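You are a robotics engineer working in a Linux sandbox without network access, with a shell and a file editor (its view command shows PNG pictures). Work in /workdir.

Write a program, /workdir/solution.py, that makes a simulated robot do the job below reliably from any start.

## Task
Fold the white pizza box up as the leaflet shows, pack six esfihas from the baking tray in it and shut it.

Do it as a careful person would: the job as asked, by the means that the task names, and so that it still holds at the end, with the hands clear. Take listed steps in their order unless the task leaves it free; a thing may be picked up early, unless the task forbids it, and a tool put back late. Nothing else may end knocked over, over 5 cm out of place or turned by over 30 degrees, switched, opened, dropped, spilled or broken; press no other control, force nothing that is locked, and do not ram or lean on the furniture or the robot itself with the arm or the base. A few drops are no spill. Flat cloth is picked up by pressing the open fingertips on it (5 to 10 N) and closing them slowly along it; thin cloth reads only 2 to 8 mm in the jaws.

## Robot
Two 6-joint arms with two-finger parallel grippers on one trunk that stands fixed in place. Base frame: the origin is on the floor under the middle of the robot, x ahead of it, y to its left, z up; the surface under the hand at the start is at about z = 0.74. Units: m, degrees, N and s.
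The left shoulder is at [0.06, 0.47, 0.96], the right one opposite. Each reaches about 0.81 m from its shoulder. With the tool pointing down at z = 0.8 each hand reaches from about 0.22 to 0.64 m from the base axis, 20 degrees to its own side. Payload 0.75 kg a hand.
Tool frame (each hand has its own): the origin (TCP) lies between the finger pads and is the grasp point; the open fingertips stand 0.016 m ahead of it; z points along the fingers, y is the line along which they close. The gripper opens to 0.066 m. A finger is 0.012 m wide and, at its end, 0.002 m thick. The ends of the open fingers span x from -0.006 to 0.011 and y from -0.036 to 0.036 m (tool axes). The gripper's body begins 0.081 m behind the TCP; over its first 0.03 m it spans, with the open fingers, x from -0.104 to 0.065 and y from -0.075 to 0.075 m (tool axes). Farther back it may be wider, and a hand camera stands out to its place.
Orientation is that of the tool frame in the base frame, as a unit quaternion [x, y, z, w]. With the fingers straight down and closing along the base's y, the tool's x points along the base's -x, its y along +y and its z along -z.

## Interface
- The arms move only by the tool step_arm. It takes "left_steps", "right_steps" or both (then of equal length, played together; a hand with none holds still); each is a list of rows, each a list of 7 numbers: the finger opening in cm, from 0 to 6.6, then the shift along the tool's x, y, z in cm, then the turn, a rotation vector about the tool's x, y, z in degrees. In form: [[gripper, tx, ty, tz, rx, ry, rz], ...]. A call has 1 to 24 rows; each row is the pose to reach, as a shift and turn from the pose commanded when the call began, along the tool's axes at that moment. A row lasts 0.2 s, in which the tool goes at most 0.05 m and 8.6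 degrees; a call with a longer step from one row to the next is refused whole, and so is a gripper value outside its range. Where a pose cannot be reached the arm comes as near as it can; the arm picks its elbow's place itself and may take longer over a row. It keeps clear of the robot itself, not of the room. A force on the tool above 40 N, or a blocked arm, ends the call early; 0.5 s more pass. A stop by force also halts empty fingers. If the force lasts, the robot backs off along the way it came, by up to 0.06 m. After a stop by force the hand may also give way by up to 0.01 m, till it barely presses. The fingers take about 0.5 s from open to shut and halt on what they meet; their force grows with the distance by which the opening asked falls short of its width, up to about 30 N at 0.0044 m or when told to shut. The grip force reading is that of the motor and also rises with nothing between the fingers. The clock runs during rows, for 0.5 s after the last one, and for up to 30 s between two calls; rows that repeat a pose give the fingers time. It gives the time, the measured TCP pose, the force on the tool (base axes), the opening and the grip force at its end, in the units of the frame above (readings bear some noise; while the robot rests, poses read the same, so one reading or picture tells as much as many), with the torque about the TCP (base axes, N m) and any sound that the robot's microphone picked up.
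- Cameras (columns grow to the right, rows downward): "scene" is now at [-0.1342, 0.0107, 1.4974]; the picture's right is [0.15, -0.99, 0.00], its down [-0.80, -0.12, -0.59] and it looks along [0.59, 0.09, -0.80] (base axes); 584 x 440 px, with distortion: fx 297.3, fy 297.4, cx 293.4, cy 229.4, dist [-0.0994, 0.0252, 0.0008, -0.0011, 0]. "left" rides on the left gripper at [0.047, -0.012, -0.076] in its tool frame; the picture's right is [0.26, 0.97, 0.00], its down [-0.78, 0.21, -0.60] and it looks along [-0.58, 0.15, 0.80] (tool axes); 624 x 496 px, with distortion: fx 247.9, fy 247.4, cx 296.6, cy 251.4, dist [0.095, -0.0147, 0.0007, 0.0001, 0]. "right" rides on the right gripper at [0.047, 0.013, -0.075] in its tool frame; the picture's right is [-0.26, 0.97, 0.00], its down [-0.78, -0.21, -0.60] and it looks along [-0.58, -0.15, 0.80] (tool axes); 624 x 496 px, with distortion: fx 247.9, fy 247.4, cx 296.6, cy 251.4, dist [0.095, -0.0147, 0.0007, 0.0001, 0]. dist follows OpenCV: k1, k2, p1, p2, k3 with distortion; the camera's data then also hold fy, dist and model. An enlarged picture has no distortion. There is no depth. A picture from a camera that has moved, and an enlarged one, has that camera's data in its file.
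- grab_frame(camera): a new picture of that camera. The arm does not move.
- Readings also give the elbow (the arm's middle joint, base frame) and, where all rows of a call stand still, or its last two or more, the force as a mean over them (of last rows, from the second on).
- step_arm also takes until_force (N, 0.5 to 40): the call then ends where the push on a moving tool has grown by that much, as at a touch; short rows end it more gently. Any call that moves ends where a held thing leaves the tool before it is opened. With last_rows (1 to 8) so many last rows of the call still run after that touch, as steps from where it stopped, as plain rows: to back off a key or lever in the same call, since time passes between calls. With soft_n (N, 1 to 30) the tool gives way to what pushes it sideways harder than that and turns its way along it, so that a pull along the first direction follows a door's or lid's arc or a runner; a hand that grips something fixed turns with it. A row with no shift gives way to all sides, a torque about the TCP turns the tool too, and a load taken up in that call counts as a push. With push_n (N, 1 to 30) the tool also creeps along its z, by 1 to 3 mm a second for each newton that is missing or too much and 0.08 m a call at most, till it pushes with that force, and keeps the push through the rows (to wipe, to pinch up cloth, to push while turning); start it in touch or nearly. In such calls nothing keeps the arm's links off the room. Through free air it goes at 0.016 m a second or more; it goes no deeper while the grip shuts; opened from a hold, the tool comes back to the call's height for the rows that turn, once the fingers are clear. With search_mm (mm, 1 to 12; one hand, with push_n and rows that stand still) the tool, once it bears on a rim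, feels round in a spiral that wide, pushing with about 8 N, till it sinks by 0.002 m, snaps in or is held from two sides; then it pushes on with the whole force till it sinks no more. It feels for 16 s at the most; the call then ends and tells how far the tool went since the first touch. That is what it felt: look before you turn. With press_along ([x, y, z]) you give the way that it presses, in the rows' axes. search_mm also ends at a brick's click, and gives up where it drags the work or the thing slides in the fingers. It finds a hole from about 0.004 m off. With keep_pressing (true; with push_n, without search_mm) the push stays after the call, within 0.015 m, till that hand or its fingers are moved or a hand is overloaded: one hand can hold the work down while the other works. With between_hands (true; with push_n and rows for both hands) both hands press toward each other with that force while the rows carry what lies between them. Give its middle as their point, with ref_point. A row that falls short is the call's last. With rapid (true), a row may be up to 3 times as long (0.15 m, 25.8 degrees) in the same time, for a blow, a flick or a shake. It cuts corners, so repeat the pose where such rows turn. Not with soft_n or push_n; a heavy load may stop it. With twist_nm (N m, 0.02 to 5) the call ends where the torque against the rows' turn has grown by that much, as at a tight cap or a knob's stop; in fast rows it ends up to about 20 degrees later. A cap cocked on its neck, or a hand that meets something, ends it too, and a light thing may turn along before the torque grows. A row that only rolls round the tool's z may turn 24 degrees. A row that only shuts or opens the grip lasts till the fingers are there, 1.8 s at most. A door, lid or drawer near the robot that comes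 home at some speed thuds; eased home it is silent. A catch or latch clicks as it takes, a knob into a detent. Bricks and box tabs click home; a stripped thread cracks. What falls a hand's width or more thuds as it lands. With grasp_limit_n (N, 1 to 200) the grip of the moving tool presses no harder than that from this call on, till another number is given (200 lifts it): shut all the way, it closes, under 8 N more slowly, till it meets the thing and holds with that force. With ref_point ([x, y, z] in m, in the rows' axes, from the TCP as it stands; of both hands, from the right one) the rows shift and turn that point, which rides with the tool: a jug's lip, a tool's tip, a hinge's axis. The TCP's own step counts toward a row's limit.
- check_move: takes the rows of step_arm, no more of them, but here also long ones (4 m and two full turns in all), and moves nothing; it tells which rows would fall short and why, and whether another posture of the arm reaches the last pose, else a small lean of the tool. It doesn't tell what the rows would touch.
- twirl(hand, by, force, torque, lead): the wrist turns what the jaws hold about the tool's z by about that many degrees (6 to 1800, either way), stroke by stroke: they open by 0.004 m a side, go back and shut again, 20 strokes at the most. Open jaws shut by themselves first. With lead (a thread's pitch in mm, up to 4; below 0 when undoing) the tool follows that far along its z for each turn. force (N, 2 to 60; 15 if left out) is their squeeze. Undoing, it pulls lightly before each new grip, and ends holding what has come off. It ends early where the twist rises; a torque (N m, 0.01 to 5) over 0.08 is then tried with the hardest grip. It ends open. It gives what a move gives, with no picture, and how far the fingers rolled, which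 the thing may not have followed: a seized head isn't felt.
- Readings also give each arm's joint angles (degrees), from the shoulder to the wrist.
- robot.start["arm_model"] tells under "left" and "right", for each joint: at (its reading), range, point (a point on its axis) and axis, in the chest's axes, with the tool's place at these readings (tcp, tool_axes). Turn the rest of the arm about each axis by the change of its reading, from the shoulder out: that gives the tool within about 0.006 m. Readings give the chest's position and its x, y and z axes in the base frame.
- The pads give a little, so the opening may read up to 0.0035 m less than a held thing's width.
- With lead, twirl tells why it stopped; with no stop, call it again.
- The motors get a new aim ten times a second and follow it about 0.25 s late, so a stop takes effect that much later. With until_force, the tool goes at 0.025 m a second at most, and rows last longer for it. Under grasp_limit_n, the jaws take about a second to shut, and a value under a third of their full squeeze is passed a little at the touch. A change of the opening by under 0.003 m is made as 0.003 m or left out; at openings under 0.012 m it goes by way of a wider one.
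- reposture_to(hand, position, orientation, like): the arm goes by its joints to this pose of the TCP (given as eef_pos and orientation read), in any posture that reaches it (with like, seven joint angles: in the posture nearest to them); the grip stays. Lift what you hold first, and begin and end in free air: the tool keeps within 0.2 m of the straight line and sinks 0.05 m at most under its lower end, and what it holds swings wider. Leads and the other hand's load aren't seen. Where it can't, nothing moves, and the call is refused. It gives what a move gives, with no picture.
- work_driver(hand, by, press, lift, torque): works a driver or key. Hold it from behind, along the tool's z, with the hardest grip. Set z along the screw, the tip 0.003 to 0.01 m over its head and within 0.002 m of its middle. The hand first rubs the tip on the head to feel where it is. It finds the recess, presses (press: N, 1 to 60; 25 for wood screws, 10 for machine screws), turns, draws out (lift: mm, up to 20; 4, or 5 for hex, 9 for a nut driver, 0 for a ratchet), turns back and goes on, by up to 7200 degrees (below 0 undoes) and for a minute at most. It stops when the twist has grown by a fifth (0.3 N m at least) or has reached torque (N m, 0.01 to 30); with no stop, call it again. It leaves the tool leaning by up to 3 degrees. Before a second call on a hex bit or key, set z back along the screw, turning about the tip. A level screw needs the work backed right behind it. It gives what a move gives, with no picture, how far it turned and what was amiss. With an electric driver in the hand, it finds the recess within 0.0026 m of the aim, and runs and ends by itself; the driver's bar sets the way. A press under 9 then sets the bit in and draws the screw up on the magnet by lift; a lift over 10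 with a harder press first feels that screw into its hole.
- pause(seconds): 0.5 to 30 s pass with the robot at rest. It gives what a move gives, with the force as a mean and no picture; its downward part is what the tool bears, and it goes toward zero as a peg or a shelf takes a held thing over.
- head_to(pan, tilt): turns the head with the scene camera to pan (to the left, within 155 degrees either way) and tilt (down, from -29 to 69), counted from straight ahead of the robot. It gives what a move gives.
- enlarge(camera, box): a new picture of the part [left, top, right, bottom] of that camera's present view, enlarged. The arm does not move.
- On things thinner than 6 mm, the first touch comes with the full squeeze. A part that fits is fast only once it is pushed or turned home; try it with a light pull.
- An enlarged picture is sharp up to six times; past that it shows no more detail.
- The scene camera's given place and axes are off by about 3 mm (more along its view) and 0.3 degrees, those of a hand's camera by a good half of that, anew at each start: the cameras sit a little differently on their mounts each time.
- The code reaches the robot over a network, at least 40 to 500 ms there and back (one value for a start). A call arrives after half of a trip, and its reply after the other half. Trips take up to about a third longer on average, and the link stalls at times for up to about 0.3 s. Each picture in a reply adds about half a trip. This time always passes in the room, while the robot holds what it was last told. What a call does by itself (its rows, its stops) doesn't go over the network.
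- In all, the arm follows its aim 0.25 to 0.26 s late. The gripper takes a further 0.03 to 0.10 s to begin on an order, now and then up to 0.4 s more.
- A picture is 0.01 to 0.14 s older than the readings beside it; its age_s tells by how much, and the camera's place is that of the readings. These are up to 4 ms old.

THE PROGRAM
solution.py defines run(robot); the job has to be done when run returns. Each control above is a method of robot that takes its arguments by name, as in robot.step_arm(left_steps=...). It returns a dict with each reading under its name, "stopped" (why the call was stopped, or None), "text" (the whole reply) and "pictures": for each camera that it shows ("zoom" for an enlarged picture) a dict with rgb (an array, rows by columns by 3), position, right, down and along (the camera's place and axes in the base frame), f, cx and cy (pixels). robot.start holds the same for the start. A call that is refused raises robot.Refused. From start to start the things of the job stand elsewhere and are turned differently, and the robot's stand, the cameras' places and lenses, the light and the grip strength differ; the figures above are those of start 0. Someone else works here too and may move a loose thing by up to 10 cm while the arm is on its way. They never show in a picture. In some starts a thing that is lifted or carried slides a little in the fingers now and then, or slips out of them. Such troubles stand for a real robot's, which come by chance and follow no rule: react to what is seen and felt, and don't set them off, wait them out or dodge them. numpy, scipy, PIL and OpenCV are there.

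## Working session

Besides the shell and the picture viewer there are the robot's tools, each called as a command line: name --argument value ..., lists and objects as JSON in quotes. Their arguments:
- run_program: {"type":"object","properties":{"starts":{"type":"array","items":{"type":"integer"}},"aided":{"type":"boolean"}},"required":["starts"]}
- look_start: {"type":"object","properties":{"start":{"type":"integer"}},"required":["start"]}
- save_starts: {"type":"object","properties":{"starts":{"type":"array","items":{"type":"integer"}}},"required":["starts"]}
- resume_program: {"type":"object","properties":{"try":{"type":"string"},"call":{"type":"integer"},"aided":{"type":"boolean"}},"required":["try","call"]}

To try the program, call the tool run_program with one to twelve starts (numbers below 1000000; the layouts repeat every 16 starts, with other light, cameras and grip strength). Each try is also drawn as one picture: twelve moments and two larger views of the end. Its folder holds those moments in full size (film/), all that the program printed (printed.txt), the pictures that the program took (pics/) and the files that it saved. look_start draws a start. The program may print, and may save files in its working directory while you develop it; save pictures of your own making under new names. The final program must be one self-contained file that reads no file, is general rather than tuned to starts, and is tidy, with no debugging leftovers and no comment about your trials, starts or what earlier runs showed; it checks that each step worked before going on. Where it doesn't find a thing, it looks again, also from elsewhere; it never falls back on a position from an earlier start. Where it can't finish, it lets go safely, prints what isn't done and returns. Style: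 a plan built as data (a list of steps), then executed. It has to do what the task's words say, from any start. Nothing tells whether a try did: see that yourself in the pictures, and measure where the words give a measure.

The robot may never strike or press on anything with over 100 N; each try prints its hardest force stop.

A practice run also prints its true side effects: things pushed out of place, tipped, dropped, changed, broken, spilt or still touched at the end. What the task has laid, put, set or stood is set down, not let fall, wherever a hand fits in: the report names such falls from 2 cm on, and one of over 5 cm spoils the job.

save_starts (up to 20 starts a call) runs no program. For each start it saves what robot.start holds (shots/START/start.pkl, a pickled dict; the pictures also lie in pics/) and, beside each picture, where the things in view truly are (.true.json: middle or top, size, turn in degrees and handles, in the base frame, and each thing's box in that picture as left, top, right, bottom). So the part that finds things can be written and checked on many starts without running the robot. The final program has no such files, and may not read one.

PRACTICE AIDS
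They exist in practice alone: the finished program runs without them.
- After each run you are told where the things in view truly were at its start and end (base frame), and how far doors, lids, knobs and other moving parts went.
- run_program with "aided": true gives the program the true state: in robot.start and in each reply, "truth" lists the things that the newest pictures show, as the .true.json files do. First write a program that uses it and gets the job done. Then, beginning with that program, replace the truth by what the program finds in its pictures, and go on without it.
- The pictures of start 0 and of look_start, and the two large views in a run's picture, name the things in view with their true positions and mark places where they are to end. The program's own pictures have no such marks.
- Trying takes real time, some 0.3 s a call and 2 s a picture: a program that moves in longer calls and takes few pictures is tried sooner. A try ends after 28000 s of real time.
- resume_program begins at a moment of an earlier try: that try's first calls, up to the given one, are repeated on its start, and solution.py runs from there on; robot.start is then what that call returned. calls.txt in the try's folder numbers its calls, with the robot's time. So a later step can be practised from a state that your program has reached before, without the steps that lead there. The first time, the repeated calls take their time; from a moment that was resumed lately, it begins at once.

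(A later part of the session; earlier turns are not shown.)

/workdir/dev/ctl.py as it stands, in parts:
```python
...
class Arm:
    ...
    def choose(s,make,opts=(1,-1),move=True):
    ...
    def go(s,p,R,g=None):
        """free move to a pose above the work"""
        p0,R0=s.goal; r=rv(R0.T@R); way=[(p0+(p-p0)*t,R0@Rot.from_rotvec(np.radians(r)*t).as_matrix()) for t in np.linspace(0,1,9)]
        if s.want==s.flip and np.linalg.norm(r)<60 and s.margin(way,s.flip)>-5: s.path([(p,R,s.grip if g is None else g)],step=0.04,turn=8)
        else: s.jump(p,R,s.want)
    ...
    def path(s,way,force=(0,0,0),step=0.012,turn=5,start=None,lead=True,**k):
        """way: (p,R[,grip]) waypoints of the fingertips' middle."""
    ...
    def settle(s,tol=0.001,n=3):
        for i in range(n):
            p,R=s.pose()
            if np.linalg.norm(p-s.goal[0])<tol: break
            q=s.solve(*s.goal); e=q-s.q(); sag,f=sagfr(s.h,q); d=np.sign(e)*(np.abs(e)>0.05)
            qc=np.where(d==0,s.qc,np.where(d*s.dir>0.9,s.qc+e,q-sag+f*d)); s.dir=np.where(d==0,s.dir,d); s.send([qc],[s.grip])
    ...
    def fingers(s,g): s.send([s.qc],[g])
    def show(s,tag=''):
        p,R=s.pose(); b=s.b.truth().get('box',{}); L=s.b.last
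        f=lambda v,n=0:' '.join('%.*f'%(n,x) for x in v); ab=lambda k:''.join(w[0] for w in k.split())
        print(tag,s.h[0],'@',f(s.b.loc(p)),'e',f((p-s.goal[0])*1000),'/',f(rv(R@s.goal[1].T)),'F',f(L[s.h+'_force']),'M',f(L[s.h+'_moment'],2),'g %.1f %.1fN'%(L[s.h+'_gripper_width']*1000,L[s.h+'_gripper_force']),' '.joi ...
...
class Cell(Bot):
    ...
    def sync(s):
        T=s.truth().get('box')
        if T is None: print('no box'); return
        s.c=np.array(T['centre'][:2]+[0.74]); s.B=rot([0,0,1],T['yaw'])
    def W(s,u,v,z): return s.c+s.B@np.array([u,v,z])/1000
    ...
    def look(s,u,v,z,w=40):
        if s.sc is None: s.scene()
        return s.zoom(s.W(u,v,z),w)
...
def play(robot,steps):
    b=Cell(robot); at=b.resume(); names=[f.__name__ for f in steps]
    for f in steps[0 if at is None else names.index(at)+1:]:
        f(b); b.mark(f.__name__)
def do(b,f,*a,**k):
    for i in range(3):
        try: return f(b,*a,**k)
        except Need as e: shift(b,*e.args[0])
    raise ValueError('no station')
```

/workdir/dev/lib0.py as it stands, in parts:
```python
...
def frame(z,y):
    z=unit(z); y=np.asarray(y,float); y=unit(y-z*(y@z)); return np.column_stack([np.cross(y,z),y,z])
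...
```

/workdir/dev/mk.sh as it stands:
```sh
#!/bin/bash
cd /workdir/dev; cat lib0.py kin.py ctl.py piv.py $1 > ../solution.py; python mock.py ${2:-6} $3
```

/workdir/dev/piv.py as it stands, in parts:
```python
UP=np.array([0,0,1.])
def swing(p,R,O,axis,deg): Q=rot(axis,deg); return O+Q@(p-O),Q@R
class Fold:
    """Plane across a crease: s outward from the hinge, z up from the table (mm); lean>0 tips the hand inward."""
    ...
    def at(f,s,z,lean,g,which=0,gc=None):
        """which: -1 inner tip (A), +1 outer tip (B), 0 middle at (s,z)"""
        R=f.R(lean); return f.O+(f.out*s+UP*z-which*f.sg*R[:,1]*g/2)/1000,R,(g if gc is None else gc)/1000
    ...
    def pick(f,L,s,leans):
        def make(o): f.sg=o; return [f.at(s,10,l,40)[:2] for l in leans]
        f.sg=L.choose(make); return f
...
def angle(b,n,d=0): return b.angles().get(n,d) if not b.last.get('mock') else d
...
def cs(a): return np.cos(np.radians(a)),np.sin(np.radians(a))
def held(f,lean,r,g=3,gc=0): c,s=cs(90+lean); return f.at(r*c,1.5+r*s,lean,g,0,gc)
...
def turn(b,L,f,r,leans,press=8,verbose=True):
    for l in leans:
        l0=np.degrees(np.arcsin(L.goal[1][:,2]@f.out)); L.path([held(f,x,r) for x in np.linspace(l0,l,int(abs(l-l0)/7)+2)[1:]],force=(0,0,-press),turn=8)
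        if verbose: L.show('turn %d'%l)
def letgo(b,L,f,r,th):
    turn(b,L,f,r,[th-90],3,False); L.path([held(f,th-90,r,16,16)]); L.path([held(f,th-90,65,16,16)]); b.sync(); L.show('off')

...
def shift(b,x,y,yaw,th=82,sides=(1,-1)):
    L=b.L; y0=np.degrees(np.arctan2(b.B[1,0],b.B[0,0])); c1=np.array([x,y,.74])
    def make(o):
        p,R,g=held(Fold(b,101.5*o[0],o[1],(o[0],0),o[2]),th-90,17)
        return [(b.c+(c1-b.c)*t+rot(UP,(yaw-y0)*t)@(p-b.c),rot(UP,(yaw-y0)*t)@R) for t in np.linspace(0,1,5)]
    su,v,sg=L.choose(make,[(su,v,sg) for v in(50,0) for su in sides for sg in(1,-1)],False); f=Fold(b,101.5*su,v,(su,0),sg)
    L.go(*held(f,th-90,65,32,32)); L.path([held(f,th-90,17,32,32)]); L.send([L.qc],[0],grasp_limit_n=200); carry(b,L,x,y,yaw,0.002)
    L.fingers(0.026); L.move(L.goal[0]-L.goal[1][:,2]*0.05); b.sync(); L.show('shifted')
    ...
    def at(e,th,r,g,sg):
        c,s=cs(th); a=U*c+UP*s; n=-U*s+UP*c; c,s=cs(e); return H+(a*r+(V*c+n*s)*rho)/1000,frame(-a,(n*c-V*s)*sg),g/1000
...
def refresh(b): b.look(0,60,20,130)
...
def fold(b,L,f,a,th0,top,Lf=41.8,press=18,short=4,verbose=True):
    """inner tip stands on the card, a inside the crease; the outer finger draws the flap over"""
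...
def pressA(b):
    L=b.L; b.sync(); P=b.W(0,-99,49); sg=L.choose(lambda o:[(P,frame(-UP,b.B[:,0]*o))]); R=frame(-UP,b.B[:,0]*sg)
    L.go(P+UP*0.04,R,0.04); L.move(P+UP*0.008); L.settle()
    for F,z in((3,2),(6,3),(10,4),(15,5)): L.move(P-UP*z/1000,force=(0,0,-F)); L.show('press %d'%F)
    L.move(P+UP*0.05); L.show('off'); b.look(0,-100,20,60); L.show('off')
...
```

View /workdir/start0/pics/000_scene.png

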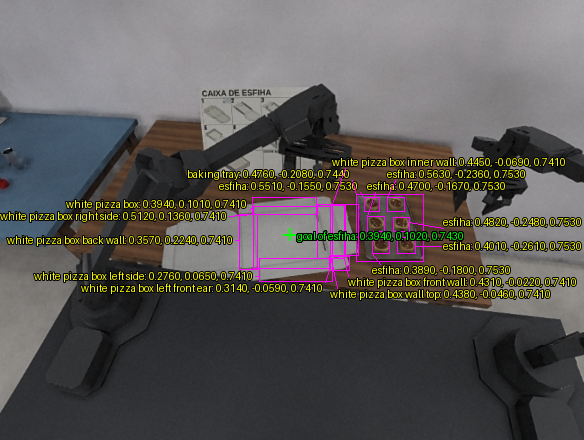

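```bash
cd /workdir/runs/058_start6; ls film; cat printed.txt | tail -20; python3 -c "
from PIL import Image
a=Image.open('pics/379_scene.png').convert('RGB').crop((100,100,480,380)).resize((950,700),Image.LANCZOS); a.save('/tmp/a.png')"; cat /workdir/shots/6/pics/*scene*.true.json 2>/dev/null | head -c 3000; ls /workdir/shots/6 /workdir/shots/6/*
```

```text
00_560s.png
01_560s.png
02_560s.png
03_574s.png
04_574s.png
05_574s.png
06_574s.png
07_574s.png
08_574s.png
09_587s.png
10_587s.png
11_587s.png
choose 15 0 0
press 3 l @ -2 -98 47 e -1 1 0 / -0 -0 -0 F 1 2 12 M 0.16 0.32 -0.01 g 39.9 0.4N wt=79 iw=100 fw=89 lfe=90 ls=88 rs=88 lbe=75 rbe=75 box 319 357 742 -11.0  
['heard: click, click']
press 6 l @ -2 -98 47 e -1 1 1 / 0 0 -0 F -5 6 15 M 0.13 -0.08 -0.16 g 39.6 0.0N wt=81 iw=98 fw=89 lfe=90 ls=89 rs=89 lbe=75 rbe=75 box 319 357 742 -11.0  
press 10 l @ -1 -98 47 e -1 1 2 / 0 0 -0 F -6 7 23 M 0.13 0.14 0.03 g 39.6 0.1N wt=81 iw=98 fw=89 lfe=90 ls=89 rs=89 lbe=75 rbe=75 box 319 357 742 -11.0  
press 15 l @ -1 -98 46 e -1 1 2 / 0 0 -0 F -7 7 26 M 0.11 0.10 -0.10 g 39.6 0.0N wt=85 iw=94 fw=89 lfe=90 ls=89 rs=89 lbe=75 rbe=75 box 319 357 742 -11.0  
off l @ -1 -100 99 e -1 -1 -0 / 0 0 0 F 0 1 -3 M -0.05 -0.03 0.00 g 39.9 0.0N wt=87 iw=92 fw=89 lfe=90 ls=89 rs=89 lbe=75 rbe=75 box 319 357 742 -11.0  
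off l @ -1 -100 99 e -1 -1 -0 / 0 0 0 F 0 1 -3 M -0.05 -0.03 0.00 g 39.9 0.0N wt=87 iw=92 fw=89 lfe=90 ls=89 rs=89 lbe=75 rbe=75 box 319 357 742 -11.0  
MARK pressB clock 587.0
{"time_s": 0.0, "things": [{"name": "white pizza box", "centre": [0.413, 0.142, 0.741], "size": [0.203, 0.213, 0.003], "yaw": 1.0, "tilt": 0, "foot_top_z": [0.74, 0.743], "box": [176, 263, 264, 334]}, {"name": "esfiha", "centre": [0.474, -0.345, 0.753], "size": [0.052, 0.051, 0.018], "yaw": 1.0, "tilt": 0, "foot_top_z": [0.744, 0.762], "box": [387, 258, 406, 274]}, {"name": "white pizza box inside", "top": [0.412, 0.144, 0.743], "size": [0.176, 0.176], "yaw": 1.0}, {"name": "esfiha", "centre": [0.397, -0.318, 0.753], "size": [0.052, 0.051, 0.018], "yaw": 51.0, "tilt": 0, "foot_top_z": [0.744, 0.762], "box": [385, 280, 405, 297]}, {"name": "esfiha", "centre": [0.502, -0.268, 0.753], "size": [0.052, 0.051, 0.018], "yaw": -99.0, "tilt": 0, "foot_top_z": [0.744, 0.762], "box": [359, 251, 377, 268]}, {"name": "esfiha", "centre": [0.452, -0.163, 0.753], "size": [0.052, 0.051, 0.018], "yaw": -149.0, "tilt": 0, "foot_top_z": [0.744, 0.762], "box": [325, 267, 344, 285]}, {"name": "esfiha", "centre": [0.424, -0.24, 0.753], "size": [0.052, 0.051, 0.018], "yaw": -49.0, "tilt": 0, "foot_top_z": [0.744, 0.762], "box": [355, 273, 374, 291]}, {"name": "esfiha", "centre": [0.529, -0.19, 0.753], "size": [0.052, 0.051, 0.018], "yaw": 161.0, "tilt": 0, "foot_top_z": [0.744, 0.762], "box": [331, 246, 349, 262]}, {"name": "white pizza box front wall", "centre": [0.415, 0.014, 0.741], "moves": "turns", "axis": [-1.0, -0.02, 0.0], "pivot": [0.415, 0.036, 0.741], "now": -0.0, "shut_open": [90.0, 0.0], "box": [262, 263, 281, 328]}, {"name": "white pizza box left front ear", "centre": [0.292, 0.01, 0.741], "handles": [[0.301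, -0.011, 0.741]], "moves": "turns", "axis": [-1.0, -0.02, 0.0], "pivot": [0.291, 0.037, 0.741], "now": 0.0, "shut_open": [90.0, 0.0], "box": [262, 326, 286, 342]}, {"name": "white pizza box wall top", "centre": [0.416, -0.011, 0.741], "moves": "turns", "axis": [-1.0, -0.02, 0.0], "pivot": [0.415, -0.007, 0.741], "now": 0.0, "shut_open": [90.0, 0.0], "box": [277, 264, 283, 325]}, {"name": "white pizza box inner wall", "centre": [0.416, -0.035, 0.741], "handles": [[0.416, -0.048, 0.741]], "moves": "turns", "axis": [-1.0, -0.02, 0.0], "pivot": [0.416, -0.014, 0.741], "now": 0.0, "shut_open": [90.0, 0.0], "box": [279, 264, 300, 325]}, {"name": "white pizza box left side", "centre": [0.289, 0.14, 0.741], "moves": "turns", "axis": [-0.02, 1.0, 0.0], "pivot": [0.311, 0.14, 0.741], "now": 0.0, "shut_open": [90.0, 0.0], "box": [175, 326, 263, 350]}, {"name": "white pizza box right front ear", "centre": [0.538, 0.014, 0.741], "handles": [[0.534, -0.007, 0.741]], "moves": "turns", "axis": [-1.0, -0.02, 0.0], "pivot": [0.538, 0.041, 0.741], "now": 0.0, "shut_open": [90.0, 0.0], "box": [260, 252, 280, 264]}, {"name": "white pizza box right side", "centre": [0.536, 0.145, 0.741], "moves": "turns", "axis": [0.02, -1.0, 0.0], "pivot": [0.514, 0.144, 0.741], "now": 0.0, "shut_open": [90.0, 0.0], "box": [188, 252, 261, 268]}, {"name": "baking tray", "centre": [0.463, -0/workdir/shots/6/start.pkl

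/workdir/shots/6:
pics
start.pkl

/workdir/shots/6/pics:
000_left.json
000_left.png
000_left.true.json
000_right.json
000_right.png
000_right.true.json
000_scene.json
000_scene.png
000_scene.true.json
```

View /tmp/a.png

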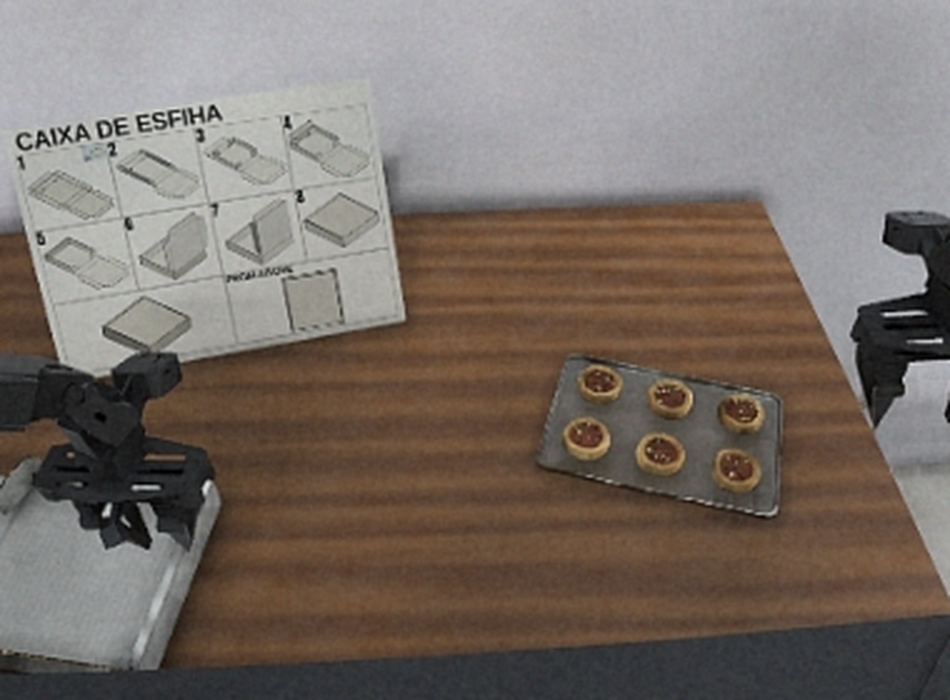

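```bash
cd /workdir/dev; cat > lid.py <<'E'
def lidlook(b): b.look(0,250,20,75)
def hover(b,v):
    a=angle(b,'back wall',10); c=a+angle(b,'lid',0); return 43.5*cs(a)[1]+(v-150)*cs(c)[1]
def tab(b,f,z,lean=-40,top=52,r=8,Lf=34):
    L=b.L; f.pick(L,10,range(lean,top+8,10)); g=min(62,(z+12)/cs(-lean)[1]); print('hover',z,g)
    L.go(*f.at(Lf+14,z+40,lean,g,1)); L.path([f.at(Lf+10,8,lean,g,1)]); L.settle(); L.path([f.at(Lf,2,lean,g,1),f.at(8,2,lean,g,1)],step=0.006); L.show('under')
    L.path([held(f,lean,r)],step=0.004,force=(0,0,-2)); L.show('bit'); turn(b,L,f,r,[0,top]); letgo(b,L,f,r,80)
E
sed -i 's/piv.py \$1/piv.py lid.py $1/' mk.sh
cat > e21.py <<'E'
def pressB(b): pass
def pitchB(b): refresh(b); do(b,pitch,1,1,46); lidlook(b); b.L.show('lid')
def flapA(b): do(b,lambda b:tab(b,Fold(b,0,350.5,(0,1)),hover(b,385))); lidlook(b); b.L.show('lid')
def run(robot): play(robot,[pressB,pitchB,flapA])
E
./mk.sh e21.py 6 0.319,0.357,-11
```

```text
mock ok, calls 21 ['15 0 0', '11 0 0']
```

resume_program --try "058_start6" --call 329 --aided true

```text
start 6: the program ran to its end; ended at 628 s after 25 calls; force stops 0; side effects: none; picture: runs/059_start6/film.png
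truly, at the start (base frame, m): white pizza box middle [0.413, 0.142, 0.741], turned 1.0 degrees; esfiha middle [0.474, -0.345, 0.753], turned 1.0 degrees; white pizza box inside top [0.412, 0.144, 0.743], turned 1.0 degrees; esfiha middle [0.397, -0.318, 0.753], turned 51.0 degrees; esfiha middle [0.502, -0.268, 0.753], turned -99.0 degrees; esfiha middle [0.452, -0.163, 0.753], turned -149.0 degrees; esfiha middle [0.424, -0.24, 0.753], turned -49.0 degrees; esfiha middle [0.529, -0.19, 0.753], turned 161.0 degrees; white pizza box front wall middle [0.415, 0.014, 0.741], turned to -0.0 degrees (shut 90.0, open 0.0); white pizza box left front ear middle [0.292, 0.01, 0.741], turned to 0.0 degrees (shut 90.0, open 0.0); white pizza box wall top middle [0.416, -0.011, 0.741], turned to 0.0 degrees (shut 90.0, open 0.0); white pizza box inner wall middle [0.416, -0.035, 0.741], turned to 0.0 degrees (shut 90.0, open 0.0); white pizza box left side middle [0.289, 0.14, 0.741], turned to 0.0 degrees (shut 90.0, open 0.0); white pizza box right front ear middle [0.538, 0.014, 0.741], turned to 0.0 degrees (shut 90.0, open 0.0); white pizza box right side middle [0.536, 0.145, 0.741], turned to 0.0 degrees (shut 90.0, open 0.0); baking tray middle [0.463, -0.254, 0.744], turned 161.0 degrees
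truly, at the end (base frame, m): white pizza box middle [0.336, 0.353, 0.741], turned -6.0 degrees; esfiha middle [0.474, -0.345, 0.753], turned 1.0 degrees; white pizza box inside top [0.336, 0.354, 0.743], turned -6.0 degrees; esfiha middle [0.397, -0.318, 0.753], turned 51.0 degrees; esfiha middle [0.502, -0.268, 0.753], turned -99.0 degrees; esfiha middle [0.452, -0.163, 0.753], turned -149.0 degrees; esfiha middle [0.424, -0.24, 0.753], turned -49.0 degrees; esfiha middle [0.529, -0.19, 0.753], turned 161.0 degrees; white pizza box lid flap middle [0.374, 0.707, 0.766], turned to 75.7 degrees (shut 90.0, open 0.0); white pizza box lid middle [0.363, 0.602, 0.747], turned to -1.8 degrees (shut 90.0, open 0.0); white pizza box right lid wing middle [0.476, 0.593, 0.747], turned to 0.2 degrees (shut 90.0, open 0.0); white pizza box left lid wing middle [0.25, 0.617, 0.747], turned to 0.2 degrees (shut 90.0, open 0.0); white pizza box back wall middle [0.35, 0.48, 0.743], turned to 3.2 degrees (shut 90.0, open 0.0); white pizza box right back ear middle [0.424, 0.453, 0.762], turned to 75.5 degrees (shut 90.0, open 0.0); white pizza box left back ear middle [0.269, 0.47, 0.764], turned to 75.2 degrees (shut 90.0, open 0.0); baking tray middle [0.463, -0.254, 0.744], turned 161.0 degrees
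truly, parts that move: white pizza box front wall turns from 90 (shut) to 0 (open) degrees: -0 at the start, -0 to 89.6 on the way, 89.3 at the end; white pizza box left front ear turns from 90 (shut) to 0 (open) degrees: 0 at the start, 0 to 0 on the way, 0 at the end; white pizza box wall top turns from 90 (shut) to 0 (open) degrees: 0 at the start, 0 to 87.4 on the way, 77.6 at the end; white pizza box inner wall turns from 90 (shut) to 0 (open) degrees: 0 at the start, 0 to 105.8 on the way, 101.2 at the end; white pizza box left side turns from 90 (shut) to 0 (open) degrees: 0 at the start, 0 to 88.9 on the way, 88.3 at the end; white pizza box right front ear turns from 90 (shut) to 0 (open) degrees: 0 at the start, 0 to 0 on the way, 0 at the end; white pizza box right side turns from 90 (shut) to 0 (open) degrees: 0 at the start, 0 to 91.8 on the way, 91.7 at the end; white pizza box right back ear turns from 90 (shut) to 0 (open) degrees: 75.1 at the start, 75.1 to 89.7 on the way, 75.5 at the end
choose 15 0 0
pitch 23 l @ 76 111 15 e 0 4 2 / 0 -1 -0 F -7 0 19 M 0.34 -0.06 -0.10 g 3.0 20.6N rbe=88 bw=16 rs=92 lbe=75 ls=89 iw=92 box 324 362 770 -10.0 16 
pitch 46 l @ 78 111 14 e 1 -1 2 / 1 -1 -0 F -9 -2 21 M 0.65 0.03 -0.08 g 9.2 21.2N rbe=86 bw=24 rs=91 lbe=77 ls=88 iw=101 wt=78 box 331 361 785 -7.0 24 
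off l @ 74 107 75 e -0 -0 0 / -0 0 0 F -1 -0 -4 M 0.03 -0.03 0.00 g 20.1 0.1N rbe=80 bw=4 rs=92 lbe=75 ls=88 wt=78 box 328 350 741 -7.0  
lid l @ 74 107 75 e -0 -0 0 / -0 0 0 F -1 -0 -4 M 0.03 -0.03 0.00 g 20.1 0.1N rbe=80 bw=4 rs=92 lbe=75 ls=88 wt=78 box 328 350 741 -7.0  
MARK pitchB clock 605.1
choose 13 0 0
hover 15.226618641544242 42.35709934549225
under l @ -1 342 15 e -1 0 -0 / -0 -0 -0 F 4 7 -4 M -0.04 0.09 -0.07 g 42.2 0.5N bw=4 lbe=75 rbe=80 box 325 333 741 -7.0  
bit l @ 0 353 7 e -0 -2 -1 / -0 0 -0 F -4 -6 3 M -0.18 0.10 0.13 g 5.9 15.6N lf=32 bw=3 rbe=76 lbe=75 box 323 333 746 -8.0 2 
turn 0 l @ 1 346 15 e 0 -5 6 / -1 0 -0 F -1 -2 16 M -0.63 0.01 -0.08 g 7.9 20.7N lf=63 bw=3 rbe=76 lbe=75 box 323 334 746 -8.0 2 
turn 52 l @ 4 339 5 e 4 -6 -1 / -1 -0 -1 F 0 -3 16 M 0.18 0.04 0.04 g 3.3 10.8N lf=148 bw=3 rbe=76 lbe=75 rs=92 box 344 354 745 -5.0 2 
off l @ -1 358 66 e -0 -0 0 / 0 0 0 F 0 0 -5 M 0.01 -0.11 -0.05 g 15.8 0.1N lf=76 l=-2 bw=3 rbe=76 lbe=75 box 336 353 741 -6.0  
lid l @ -1 358 66 e -0 -0 0 / 0 0 0 F 0 0 -5 M 0.01 -0.11 -0.05 g 15.8 0.1N lf=76 l=-2 bw=3 rbe=76 lbe=75 box 336 353 741 -6.0  
MARK flapA clock 627.6
```

```bash
cd /workdir/dev; grep -h "pitch" ../runs/033_start6/printed.txt | cut -c1-220; grep -h "ear" ../runs/031_start6/printed.txt | cut -c1-200 | tail -5; tail -3 ../runs/059_start6/calls.txt
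cat >> lid.py <<'E'
def ear2(b,su,sv,tops=(148,160,172),back=95,press=10,rho=40,z=24):
    L=b.L; n=('right' if su>0 else 'left'); th=max(80,angle(b,n+' side',88)); e0=angle(b,n+(' back ear' if sv>0 else ' front ear'),75)
    H=b.W(101.5*su,103*sv,1.5); U=b.B[:,0]*su; V=b.B[:,1]*sv
    def at(e,th,r,g,sg):
        c,s=cs(th); a=U*c+UP*s; n=-U*s+UP*c; c,s=cs(e); return H+(a*r+(V*c+n*s)*rho)/1000,frame(-a,(n*c-V*s)*sg),g/1000
    sg=L.choose(lambda o:[at(e,th,z,0,o)[:2] for e in range(70,tops[-1]+1,12)])
    L.go(*at(e0,th,64,32,sg)); L.path([at(e0,th,z,32,sg)]); L.fingers(0)
    way=lambda a,c:[at(e,th,z,0,sg) for e in np.linspace(a,c,int(abs(c-a)/10)+2)[1:]]
    for t in tops: L.path(way(e0,t),force=(0,0,-press),turn=8); e0=t; L.show('ear %d'%t)
    L.path(way(t,back),force=(0,0,-press/2),turn=8); L.path([at(back,th,z,16,sg)]); L.path([at(back,th,68,16,sg)]); b.sync(); L.show('ear off')
E
cat > e22.py <<'E'
def flapA(b): pass
def flapB(b): lidlook(b); do(b,lambda b:fold(b,b.L,Fold(b,0,350.5,(0,1)),40,76,170,Lf=34.5)); lidlook(b); b.L.show('lid')
def earT(b): refresh(b); do(b,ear2,-1,1); refresh(b); b.L.show('ear')
def run(robot): play(robot,[flapA,flapB,earT])
E
./mk.sh e22.py 6 0.336,0.353,-6
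```

```text
pitch 20 l @ -74 -107 12 e 2 -0 -1 / -1 -0 -0 F -1 5 10 M -0.26 0.29 -0.18 g 3.0 21.2N lfe=89 fw=13 ls=79 rfe=76 rs=75 lbe=76 box 348 248 765 0.0 13 
pitch 40 l @ -81 -114 6 e -4 -3 -6 / -1 0 -0 F -3 6 5 M -0.41 0.19 -0.12 g 2.3 20.9N lfe=78 fw=27 wt=2 ls=71 rfe=76 rs=75 lbe=76 box 322 250 794 11.0 29 
MARK pitchF clock 415.1
MARK ear2 clock 194.2
ear 90 l @ -66 -102 21 e 0 1 -0 / -0 0 -0 F 5 -5 4 M 0.09 0.14 -0.11 g 2.0 21.2N rs=72 rbe=8 box 412 250 742 0.0  
ear top l @ -83 -72 21 e 1 1 0 / -0 -0 -0 F 5 -4 6 M 0.30 0.11 -0.06 g 2.3 21.2N rs=72 rbe=8 box 412 250 742 0.0  
ear off l @ -81 -107 75 e -0 1 -1 / 0 0 -0 F 0 0 -4 M -0.03 -0.03 0.03 g 15.8 0.1N rs=72 rbe=8 box 412 250 742 0.0  
MARK earA clock 299.5
352 625.7 s step_arm
353 627.6 s step_arm
354 627.8 s enlarge
mock ok, calls 21 ['13 0 0', '3 -1 0']
```

resume_program --try "059_start6" --call 354 --aided true

```text
start 6: the program ran to its end; ended at 669 s after 23 calls; force stops 0; side effects: none; picture: runs/060_start6/film.png
truly, at the start (base frame, m): white pizza box middle [0.413, 0.142, 0.741], turned 1.0 degrees; esfiha middle [0.474, -0.345, 0.753], turned 1.0 degrees; white pizza box inside top [0.412, 0.144, 0.743], turned 1.0 degrees; esfiha middle [0.397, -0.318, 0.753], turned 51.0 degrees; esfiha middle [0.502, -0.268, 0.753], turned -99.0 degrees; esfiha middle [0.452, -0.163, 0.753], turned -149.0 degrees; esfiha middle [0.424, -0.24, 0.753], turned -49.0 degrees; esfiha middle [0.529, -0.19, 0.753], turned 161.0 degrees; white pizza box front wall middle [0.415, 0.014, 0.741], turned to -0.0 degrees (shut 90.0, open 0.0); white pizza box left front ear middle [0.292, 0.01, 0.741], turned to 0.0 degrees (shut 90.0, open 0.0); white pizza box wall top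 middle [0.416, -0.011, 0.741], turned to 0.0 degrees (shut 90.0, open 0.0); white pizza box inner wall middle [0.416, -0.035, 0.741], turned to 0.0 degrees (shut 90.0, open 0.0); white pizza box left side middle [0.289, 0.14, 0.741], turned to 0.0 degrees (shut 90.0, open 0.0); white pizza box right front ear middle [0.538, 0.014, 0.741], turned to 0.0 degrees (shut 90.0, open 0.0); white pizza box right side middle [0.536, 0.145, 0.741], turned to 0.0 degrees (shut 90.0, open 0.0); baking tray middle [0.463, -0.254, 0.744], turned 161.0 degrees
truly, at the end (base frame, m): white pizza box middle [0.32, 0.346, 0.741], turned -12.0 degrees; esfiha middle [0.474, -0.345, 0.753], turned 1.0 degrees; white pizza box inside top [0.321, 0.347, 0.743], turned -12.0 degrees; esfiha middle [0.397, -0.318, 0.753], turned 51.0 degrees; esfiha middle [0.502, -0.268, 0.753], turned -99.0 degrees; esfiha middle [0.452, -0.163, 0.753], turned -149.0 degrees; esfiha middle [0.424, -0.24, 0.753], turned -49.0 degrees; esfiha middle [0.529, -0.19, 0.753], turned 161.0 degrees; white pizza box left back ear middle [0.267, 0.469, 0.763], turned to 74.4 degrees (shut 90.0, open 0.0); white pizza box back wall middle [0.347, 0.471, 0.743], turned to 3.2 degrees (shut 90.0, open 0.0); white pizza box left side middle [0.221, 0.367, 0.763], turned to 90.2 degrees (shut 90.0, open 0.0); white pizza box right back ear middle [0.419, 0.437, 0.762], turned to 75.5 degrees (shut 90.0, open 0.0); white pizza box left lid wing middle [0.262, 0.618, 0.746], turned to 0.2 degrees (shut 90.0, open 0.0); white pizza box lid middle [0.372, 0.591, 0.746], turned to -2.1 degrees (shut 90.0, open 0.0); white pizza box right side middle [0.419, 0.325, 0.763], turned to 91.7 degrees (shut 90.0, open 0.0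); white pizza box wall top middle [0.299, 0.244, 0.785], turned to 77.6 degrees (shut 90.0, open 0.0)
truly, parts that move: white pizza box front wall turns from 90 (shut) to 0 (open) degrees: -0 at the start, -0 to 89.5 on the way, 89.5 at the end; white pizza box left front ear turns from 90 (shut) to 0 (open) degrees: 0 at the start, 0 to 89.9 on the way, 89.6 at the end; white pizza box wall top turns from 90 (shut) to 0 (open) degrees: 0 at the start, 0 to 87.4 on the way, 77.6 at the end; white pizza box inner wall turns from 90 (shut) to 0 (open) degrees: 0 at the start, 0 to 101.2 on the way, 101.2 at the end; white pizza box left side turns from 90 (shut) to 0 (open) degrees: 0 at the start, 0 to 90.3 on the way, 90.2 at the end; white pizza box right front ear turns from 90 (shut) to 0 (open) degrees: 0 at the start, 0 to 0 on the way, 0 at the end; white pizza box right side turns from 90 (shut) to 0 (open) degrees: 0 at the start, 0 to 91.8 on the way, 91.7 at the end; white pizza box left back ear turns from 90 (shut) to 0 (open) degrees: 74.9 at the start, 74.4 to 155.6 on the way, 74.4 at the end
choose 13 0 0
fold l=35 g=29 l @ 1 317 7 e 0 -5 -1 / -1 -0 -1 F -9 -6 21 M 0.13 0.36 -0.01 g 23.4 0.1N lf=147 bw=3 rbe=76 lbe=75 box 336 353 747 -6.0 3 
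[-24.  17.] [-43.   4.]
fold l=9 g=21 l @ 1 318 3 e 1 -3 1 / 0 1 -1 F -2 -5 23 M 0.22 0.11 -0.09 g 16.5 0.0N lf=172 bw=3 rbe=76 lbe=75 box 336 353 747 -6.0 3 
[-24.   7.] [-41.   4.]
off l @ -1 347 56 e -1 1 -1 / 0 0 0 F 0 0 -3 M -0.03 -0.03 0.04 g 66.0 0.0N lf=92 l=-2 bw=3 rbe=76 lbe=75 box 336 353 741 -6.0  
lid l @ -1 347 56 e -1 1 -1 / 0 0 0 F 0 0 -3 M -0.03 -0.03 0.04 g 66.0 0.0N lf=92 l=-2 bw=3 rbe=76 lbe=75 box 336 353 741 -6.0  
MARK flapB clock 646.7
choose 3 -1 0
ear 148 l @ -84 70 25 e -3 1 -1 / 0 1 0 F 4 0 3 M 0.00 0.03 0.02 g 2.0 21.2N lbe=148 ls=90 bw=3 rbe=76 lfe=90 iw=101 wt=78 fw=90 box 333 354 741 -6.0  
ear 160 l @ -92 67 25 e -3 1 -1 / 0 0 0 F 4 -2 0 M -0.05 0.10 0.07 g 2.0 20.3N lbe=156 ls=90 bw=3 rbe=76 lfe=90 iw=101 wt=78 fw=90 box 325 348 742 -10.0  
["left hand out of reach, approached as far as the arm can: row 2 (row 2: the arm would meet the robot's body; short by 0.002 m and 3.0 degrees)"]
ear 172 l @ -94 66 25 e 3 2 -0 / -0 0 9 F 5 0 6 M 0.10 0.20 0.10 g 2.0 20.8N lbe=156 ls=90 bw=3 rbe=76 lfe=90 iw=101 wt=78 fw=90 box 320 345 742 -13.0  
ear off l @ -64 110 69 e -2 9 -2 / -0 0 9 F -1 1 -4 M -0.07 -0.08 0.03 g 15.5 0.1N lbe=74 bw=3 ls=90 rbe=76 l=-2 rs=92 lfe=90 box 320 346 741 -12.0  
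ear l @ -64 110 69 e -2 9 -2 / -0 0 9 F -1 1 -4 M -0.07 -0.08 0.03 g 15.5 0.1N lbe=74 bw=3 ls=90 rbe=76 l=-2 rs=92 lfe=90 box 320 346 741 -12.0  
MARK earT clock 668.1
```

```bash
cd /workdir/dev; cat >> lid.py <<'E'
def tipup(b,tops=(15,25,32,40,46),dig=3):
    L=b.L; O=b.W(0,106.5,1.5); ax=-b.B[:,0]
    def at(l,o,g,z=16,d=0): p,R=swing(b.W(0,-103,z),frame(-UP,b.B[:,1]*o),O,ax,l); return p-UP*d/1000,R,g/1000
    o=L.choose(lambda o:[at(l,o,0)[:2] for l in range(0,tops[-1]+5,8)])
    L.go(*at(0,o,36,70)); L.path([at(0,o,36)]); L.fingers(0); l0=0
    for l in tops:
        L.path([at(x,o,0,d=dig*x/tops[-1]) for x in np.linspace(l0,l,4)[1:]]); l0=l; refresh(b); L.show('tip %d'%l)
    L.path([at(x,o,0) for x in np.linspace(l0,0,8)[1:]]); L.fingers(0.03); L.path([at(0,o,30,70)]); refresh(b); b.sync(); L.show('off')
E
cat > e22.py <<'E'
def pressB(b): pass
def tipA(b): refresh(b); do(b,tipup); lidlook(b); b.L.show('lid')
def pressC(b): b.look(0,-100,20,60); pressA(b)
def run(robot): play(robot,[pressB,tipA,pressC])
E
./mk.sh e22.py 6 0.319,0.357,-11
```

```text
mock ok, calls 21 ['15 0 0', '15 0 0']
```

resume_program --try "058_start6" --call 329 --aided true

```text
start 6: the program ran to its end; ended at 626 s after 32 calls; force stops 0; side effects: none; picture: runs/061_start6/film.png
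truly, at the start (base frame, m): white pizza box middle [0.413, 0.142, 0.741], turned 1.0 degrees; esfiha middle [0.474, -0.345, 0.753], turned 1.0 degrees; white pizza box inside top [0.412, 0.144, 0.743], turned 1.0 degrees; esfiha middle [0.397, -0.318, 0.753], turned 51.0 degrees; esfiha middle [0.502, -0.268, 0.753], turned -99.0 degrees; esfiha middle [0.452, -0.163, 0.753], turned -149.0 degrees; esfiha middle [0.424, -0.24, 0.753], turned -49.0 degrees; esfiha middle [0.529, -0.19, 0.753], turned 161.0 degrees; white pizza box front wall middle [0.415, 0.014, 0.741], turned to -0.0 degrees (shut 90.0, open 0.0); white pizza box left front ear middle [0.292, 0.01, 0.741], turned to 0.0 degrees (shut 90.0, open 0.0); white pizza box wall top middle [0.416, -0.011, 0.741], turned to 0.0 degrees (shut 90.0, open 0.0); white pizza box inner wall middle [0.416, -0.035, 0.741], turned to 0.0 degrees (shut 90.0, open 0.0); white pizza box left side middle [0.289, 0.14, 0.741], turned to 0.0 degrees (shut 90.0, open 0.0); white pizza box right front ear middle [0.538, 0.014, 0.741], turned to 0.0 degrees (shut 90.0, open 0.0); white pizza box right side middle [0.536, 0.145, 0.741], turned to 0.0 degrees (shut 90.0, open 0.0); baking tray middle [0.463, -0.254, 0.744], turned 161.0 degrees
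truly, at the end (base frame, m): white pizza box middle [0.32, 0.358, 0.742], turned -11.0 degrees; esfiha middle [0.474, -0.345, 0.753], turned 1.0 degrees; white pizza box inside top [0.32, 0.359, 0.743], turned -11.0 degrees; esfiha middle [0.397, -0.318, 0.753], turned 51.0 degrees; esfiha middle [0.502, -0.268, 0.753], turned -99.0 degrees; esfiha middle [0.452, -0.163, 0.753], turned -149.0 degrees; esfiha middle [0.424, -0.24, 0.753], turned -49.0 degrees; esfiha middle [0.529, -0.19, 0.753], turned 161.0 degrees; white pizza box wall top middle [0.3, 0.256, 0.785], turned to 89.2 degrees (shut 90.0, open 0.0); white pizza box inner wall middle [0.301, 0.26, 0.764], turned to 89.8 degrees (shut 90.0, open 0.0); white pizza box front wall middle [0.299, 0.253, 0.763], turned to 89.3 degrees (shut 90.0, open 0.0); white pizza box left front ear middle [0.227, 0.27, 0.763], turned to 89.5 degrees (shut 90.0, open 0.0); white pizza box left side middle [0.22, 0.377, 0.764], turned to 89.0 degrees (shut 90.0, open 0.0); white pizza box right side middle [0.42, 0.338, 0.764], turned to 89.0 degrees (shut 90.0, open 0.0); white pizza box left back ear middle [0.264, 0.48, 0.764], turned to 75.0 degrees (shut 90.0, open 0.0); white pizza box right back ear middle [0.417, 0.45, 0.764], turned to 75.2 degrees (shut 90.0, open 0.0)
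truly, parts that move: white pizza box front wall turns from 90 (shut) to 0 (open) degrees: -0 at the start, -0 to 90.6 on the way, 89.3 at the end; white pizza box left front ear turns from 90 (shut) to 0 (open) degrees: 0 at the start, 0 to 89.5 on the way, 89.5 at the end; white pizza box wall top turns from 90 (shut) to 0 (open) degrees: 0 at the start, 0 to 89.2 on the way, 89.2 at the end; white pizza box inner wall turns from 90 (shut) to 0 (open) degrees: 0 at the start, 0 to 95.4 on the way, 89.8 at the end; white pizza box left side turns from 90 (shut) to 0 (open) degrees: 0 at the start, 0 to 89 on the way, 89 at the end; white pizza box right front ear turns from 90 (shut) to 0 (open) degrees: 0 at the start, 0 to 0 on the way, 0 at the end; white pizza box right side turns from 90 (shut) to 0 (open) degrees: 0 at the start, 0 to 89 on the way, 89 at the end; white pizza box left back ear turns from 90 (shut) to 0 (open) degrees: 74.9 at the start, 74.8 to 75.2 on the way, 75 at the end
choose 15 0 0
tip 15 l @ -1 -92 68 e -1 0 -1 / 0 -0 -0 F 4 -4 -3 M 0.20 -0.04 -0.02 g 8.6 21.3N iw=93 fw=90 wt=88 rs=89 ls=89 rbe=75 lbe=75 bw=8 box 319 362 770 -11.0 13 
tip 25 l @ -1 -77 100 e -1 1 -1 / 0 -0 -1 F 4 -2 -1 M 0.37 -0.01 0.03 g 8.6 21.1N iw=93 fw=91 wt=88 rs=89 ls=89 rbe=75 lbe=75 bw=12 box 321 369 789 -12.0 22 
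tip 32 l @ -1 -64 122 e -1 0 -1 / 0 -0 -0 F 5 -2 -2 M 0.43 0.04 0.07 g 8.9 21.2N iw=93 fw=91 wt=88 rs=89 ls=89 rbe=75 lbe=75 bw=14 box 323 376 801 -12.0 28 
tip 40 l @ -0 -44 145 e -0 1 -0 / 0 -0 -0 F -4 -1 -0 M 0.39 -0.13 0.13 g 9.2 20.8N iw=93 fw=91 wt=88 rs=89 ls=89 rbe=75 lbe=75 bw=15 box 325 388 816 -12.0 34 
tip 46 l @ 0 -29 159 e -0 -1 -0 / 0 0 -0 F -5 -2 1 M 0.41 -0.23 0.12 g 9.6 21.1N iw=93 fw=91 wt=88 rs=89 ls=89 rbe=75 lbe=75 bw=15 box 328 397 825 -12.0 38 
off l @ 0 -104 69 e -0 -0 -1 / 0 -0 0 F -1 1 -5 M -0.09 -0.05 -0.03 g 29.7 0.0N wt=84 iw=95 fw=89 rs=89 ls=89 rbe=75 lbe=75 box 319 358 742 -11.0  
lid l @ 0 -104 69 e -0 -0 -1 / 0 -0 0 F -1 1 -5 M -0.09 -0.05 -0.03 g 29.7 0.0N wt=84 iw=95 fw=89 rs=89 ls=89 rbe=75 lbe=75 box 319 358 742 -11.0  
MARK tipA clock 611.8
choose 15 0 0
press 3 l @ -2 -97 47 e -2 2 -0 / 0 0 -0 F -2 -1 9 M 0.06 -0.01 0.07 g 29.0 0.0N wt=84 iw=95 fw=89 lfe=90 ls=89 rs=89 lbe=75 rbe=75 box 319 358 742 -11.0  
press 6 l @ -2 -97 47 e -1 2 1 / 0 0 0 F -5 5 13 M 0.11 0.02 -0.01 g 28.7 0.1N wt=84 iw=95 fw=89 lfe=90 ls=89 rs=89 lbe=75 rbe=75 box 319 358 742 -11.0  
press 10 l @ -1 -98 47 e -1 2 2 / 0 0 -0 F -6 7 21 M -0.02 -0.21 0.06 g 28.7 0.1N wt=84 iw=95 fw=89 lfe=90 ls=89 rs=89 lbe=75 rbe=75 box 320 358 742 -11.0  
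press 15 l @ -1 -97 46 e -1 2 2 / 0 0 0 F -6 7 27 M 0.04 -0.10 -0.08 g 28.7 0.1N wt=89 iw=90 fw=89 lfe=90 ls=89 rs=89 lbe=75 rbe=75 box 320 358 742 -11.0  
off l @ 0 -100 99 e 0 -1 -0 / 0 -0 0 F 0 0 -4 M -0.04 -0.02 -0.07 g 29.7 0.0N wt=89 iw=90 fw=89 lfe=90 ls=89 rs=89 lbe=75 rbe=75 box 320 358 742 -11.0  
off l @ 0 -100 99 e 0 -1 -0 / 0 -0 0 F 0 0 -4 M -0.04 -0.02 -0.07 g 29.7 0.0N wt=89 iw=90 fw=89 lfe=90 ls=89 rs=89 lbe=75 rbe=75 box 320 358 742 -11.0  
MARK pressC clock 626.0
```

```bash
cd /workdir/dev; cat > e22.py <<'E'
def pressB(b): pass
def earT(b): refresh(b); shift(b,0.39,0.27,0); refresh(b); ear2(b,-1,1,tops=(150,162),back=100); refresh(b); b.L.show('ear'); ear2(b,1,1,tops=(150,162),back=125); refresh(b); b.L.show('ear')
def pitchB(b): refresh(b); do(b,pitch,1,1,46); lidlook(b); b.L.show('lid')
def run(robot): play(robot,[pressB,earT,pitchB])
E
sed -i 's/L.path(\[at(back,th,z,16,sg)\]); L.path(\[at(back,th,68,16,sg)\])/L.path([at(back,th,z,16,sg)]); L.show("open"); L.path([at(back,th,68,16,sg)])/' lid.py
./mk.sh e22.py 6 0.319,0.357,-11
```

```text
mock ok, calls 31 ['15 0 0', '15 -1 0', '15 -1 0', '15 0 0']
```

resume_program --try "058_start6" --call 329 --aided true

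```text
start 6: the program ran to its end; ended at 650 s after 38 calls; force stops 0; side effects: none; picture: runs/062_start6/film.png
truly, at the start (base frame, m): white pizza box middle [0.413, 0.142, 0.741], turned 1.0 degrees; esfiha middle [0.474, -0.345, 0.753], turned 1.0 degrees; white pizza box inside top [0.412, 0.144, 0.743], turned 1.0 degrees; esfiha middle [0.397, -0.318, 0.753], turned 51.0 degrees; esfiha middle [0.502, -0.268, 0.753], turned -99.0 degrees; esfiha middle [0.452, -0.163, 0.753], turned -149.0 degrees; esfiha middle [0.424, -0.24, 0.753], turned -49.0 degrees; esfiha middle [0.529, -0.19, 0.753], turned 161.0 degrees; white pizza box front wall middle [0.415, 0.014, 0.741], turned to -0.0 degrees (shut 90.0, open 0.0); white pizza box left front ear middle [0.292, 0.01, 0.741], turned to 0.0 degrees (shut 90.0, open 0.0); white pizza box wall top middle [0.416, -0.011, 0.741], turned to 0.0 degrees (shut 90.0, open 0.0); white pizza box inner wall middle [0.416, -0.035, 0.741], turned to 0.0 degrees (shut 90.0, open 0.0); white pizza box left side middle [0.289, 0.14, 0.741], turned to 0.0 degrees (shut 90.0, open 0.0); white pizza box right front ear middle [0.538, 0.014, 0.741], turned to 0.0 degrees (shut 90.0, open 0.0); white pizza box right side middle [0.536, 0.145, 0.741], turned to 0.0 degrees (shut 90.0, open 0.0); baking tray middle [0.463, -0.254, 0.744], turned 161.0 degrees
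truly, at the end (base frame, m): white pizza box middle [0.395, 0.249, 0.741], turned 2.0 degrees; esfiha middle [0.474, -0.345, 0.753], turned 1.0 degrees; white pizza box inside top [0.395, 0.251, 0.743], turned 2.0 degrees; esfiha middle [0.397, -0.318, 0.753], turned 51.0 degrees; esfiha middle [0.502, -0.268, 0.753], turned -99.0 degrees; esfiha middle [0.452, -0.163, 0.753], turned -149.0 degrees; esfiha middle [0.424, -0.24, 0.753], turned -49.0 degrees; esfiha middle [0.529, -0.19, 0.753], turned 161.0 degrees; white pizza box right back ear middle [0.467, 0.357, 0.762], turned to 86.0 degrees (shut 90.0, open 0.0); white pizza box back wall middle [0.39, 0.377, 0.746], turned to 11.7 degrees (shut 90.0, open 0.0); white pizza box right side middle [0.496, 0.253, 0.763], turned to 91.8 degrees (shut 90.0, open 0.0); white pizza box right lid wing middle [0.498, 0.505, 0.769], turned to 0.8 degrees (shut 90.0, open 0.0); white pizza box left back ear middle [0.314, 0.351, 0.763], turned to 85.4 degrees (shut 90.0, open 0.0); white pizza box lid middle [0.385, 0.497, 0.768], turned to -1.4 degrees (shut 90.0, open 0.0); white pizza box left side middle [0.294, 0.245, 0.763], turned to 90.3 degrees (shut 90.0, open 0.0); white pizza box wall top middle [0.399, 0.145, 0.785], turned to 87.4 degrees (shut 90.0, open 0.0)
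truly, parts that move: white pizza box front wall turns from 90 (shut) to 0 (open) degrees: -0 at the start, -0 to 89.3 on the way, 89.3 at the end; white pizza box left front ear turns from 90 (shut) to 0 (open) degrees: 0 at the start, 0 to 89.6 on the way, 89.5 at the end; white pizza box wall top turns from 90 (shut) to 0 (open) degrees: 0 at the start, 0 to 87.4 on the way, 87.4 at the end; white pizza box inner wall turns from 90 (shut) to 0 (open) degrees: 0 at the start, 0 to 91.6 on the way, 91.6 at the end; white pizza box left side turns from 90 (shut) to 0 (open) degrees: 0 at the start, 0 to 90.9 on the way, 90.3 at the end; white pizza box right front ear turns from 90 (shut) to 0 (open) degrees: 0 at the start, 0 to 0 on the way, 0 at the end; white pizza box right side turns from 90 (shut) to 0 (open) degrees: 0 at the start, 0 to 91.9 on the way, 91.8 at the end; white pizza box left back ear turns from 90 (shut) to 0 (open) degrees: 74.9 at the start, 74.1 to 155.7 on the way, 85.4 at the end
choose 15 0 0
shifted l @ 110 49 68 e -1 0 -0 / 0 0 0 F 0 -0 -4 M -0.06 -0.06 -0.04 g 26.1 0.0N rs=89 rbe=75 wt=87 iw=92 fw=89 lbe=75 box 390 271 742 0.0  
choose 15 -1 0
ear 150 l @ -84 69 25 e -1 1 -1 / 0 0 0 F 5 -2 0 M -0.27 0.08 0.07 g 2.3 20.9N lbe=150 ls=91 rbe=75 lfe=90 iw=92 wt=87 fw=89 box 389 272 741 0.0  
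ear 162 l @ -92 66 25 e -2 1 -1 / 0 0 1 F 5 -3 1 M -0.21 0.24 0.24 g 2.3 20.6N lbe=156 ls=91 lfe=90 rbe=75 iw=92 wt=87 fw=89 box 379 264 742 -5.0  
open l @ -62 96 28 e 1 -0 1 / 0 -0 0 F -2 -1 -4 M -0.06 -0.05 0.14 g 15.8 0.0N lbe=88 ls=90 rbe=75 rs=89 lfe=90 box 378 264 742 -5.0  
ear off l @ -62 98 71 e -0 0 -0 / -0 0 -0 F -0 -0 -5 M 0.02 -0.05 0.00 g 15.8 0.2N lbe=86 ls=90 rbe=75 rs=89 lfe=90 box 378 264 742 -5.0  
ear l @ -62 98 71 e -0 0 -0 / -0 0 -0 F -0 -0 -5 M 0.02 -0.05 0.00 g 15.8 0.2N lbe=86 ls=90 rbe=75 rs=89 lfe=90 box 378 264 742 -5.0  
choose 15 -1 0
ear 150 l @ 80 68 24 e -2 0 -2 / -0 1 -0 F -6 1 10 M -0.03 -0.17 -0.15 g 2.0 21.2N rbe=150 rs=92 lbe=86 iw=92 wt=87 fw=89 box 378 264 741 -5.0  
ear 162 l @ 87 65 23 e -3 0 -2 / 0 0 -1 F -7 4 12 M -0.08 -0.22 -0.35 g 2.0 21.0N rbe=155 rs=92 lbe=86 iw=92 wt=87 fw=89 box 387 255 742 0.0  
open l @ 68 80 26 e -1 -0 0 / 0 0 -0 F -0 0 -3 M -0.09 -0.04 0.01 g 16.2 0.1N rbe=112 rs=91 lbe=86 ls=90 iw=92 box 386 254 742 0.0  
ear off l @ 69 84 69 e 0 1 -1 / 0 0 -0 F 1 -0 -4 M -0.06 -0.03 -0.04 g 15.8 0.2N rbe=86 rs=91 lbe=86 ls=90 wt=87 box 386 254 742 0.0  
ear l @ 69 84 69 e 0 1 -1 / 0 0 -0 F 1 -0 -4 M -0.06 -0.03 -0.04 g 15.8 0.2N rbe=86 rs=91 lbe=86 ls=90 wt=87 box 386 254 742 0.0  
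MARK earT clock 632.4
choose 15 0 0
pitch 23 l @ 75 110 16 e -1 3 3 / 0 -0 -0 F -2 2 18 M 0.29 0.09 -0.06 g 3.0 21.0N rbe=89 bw=17 rs=92 lbe=86 ls=90 iw=92 box 388 260 772 0.0 16 
pitch 46 l @ 76 118 12 e -0 6 -0 / 1 -0 0 F -8 2 16 M 0.11 0.14 -0.18 g 2.0 20.9N rbe=88 bw=44 rs=92 lbe=86 ls=90 iw=92 box 393 282 816 2.0 44 
off l @ 71 108 75 e -1 -1 -0 / 0 0 0 F -0 -2 -4 M -0.04 -0.06 0.08 g 20.1 0.2N rbe=86 bw=12 rs=92 lbe=85 ls=90 wt=87 box 395 249 741 2.0  
lid l @ 71 108 75 e -1 -1 -0 / 0 0 0 F -0 -2 -4 M -0.04 -0.06 0.08 g 20.1 0.2N rbe=86 bw=12 rs=92 lbe=85 ls=90 wt=87 box 395 249 741 2.0  
MARK pitchB clock 649.8
```

```bash
cd /workdir/dev; cat >> lid.py <<'E'
def tab(b,f,z,lean=-36,top=-2,Lf=34):
    L=b.L; f.pick(L,12,range(lean,top+8,8)); c,s=cs(-lean); D=min(26,(z-3)/c); zb=z-1.5-D*c; sb=Lf-D*s; r=Lf-D; g=min(62,(z-zb+10)/s); print('hover',z,g,r)
    L.go(*f.at(Lf+14,z+40,lean,g,1)); L.path([f.at(Lf+12,zb+6,lean,g,1)]); L.settle(); L.path([f.at(Lf+4,zb,lean,g,1),f.at(sb,zb,lean,g,1)],step=0.006); L.show('under')
    L.path([held(f,lean,r)],step=0.004,force=(0,0,-2)); L.show('bit'); turn(b,L,f,r,[top],5); letgo(b,L,f,r,55)
def wing1(b,su,v=280): lidlook(b); do(b,lambda b:(lidlook(b),tab(b,Fold(b,97.5*su,v,(su,0)),hover(b,v)))); lidlook(b); b.L.show('lid')
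def wing2(b,su,v=280,top=170): do(b,lambda b:(lidlook(b),fold(b,b.L,Fold(b,97.5*su,v,(su,0)),38,angle(b,('right' if su>0 else 'left')+' lid wing',45),top,Lf=34))); lidlook(b); b.L.show('lid')
E
cat > e22.py <<'E'
def pitchB(b): pass
def wingA(b): wing1(b,1)
def wingB(b): wing2(b,1)
def wingC(b): wing1(b,-1)
def wingD(b): wing2(b,-1)
def run(robot): play(robot,[pitchB,wingA,wingB,wingC,wingD])
E
./mk.sh e22.py 6 0.395,0.249,2; tail -2 ../runs/062_start6/calls.txt
```

```text
mock ok, calls 52 ['3 -1 0', '-9 -1 0', 'station [  0.35   0.37 -20.  ] 13.0', '15 0 0', '13 -1 0', '14 0 0', '12 -1 0']
366 649.8 s step_arm
367 650.1 s enlarge
```

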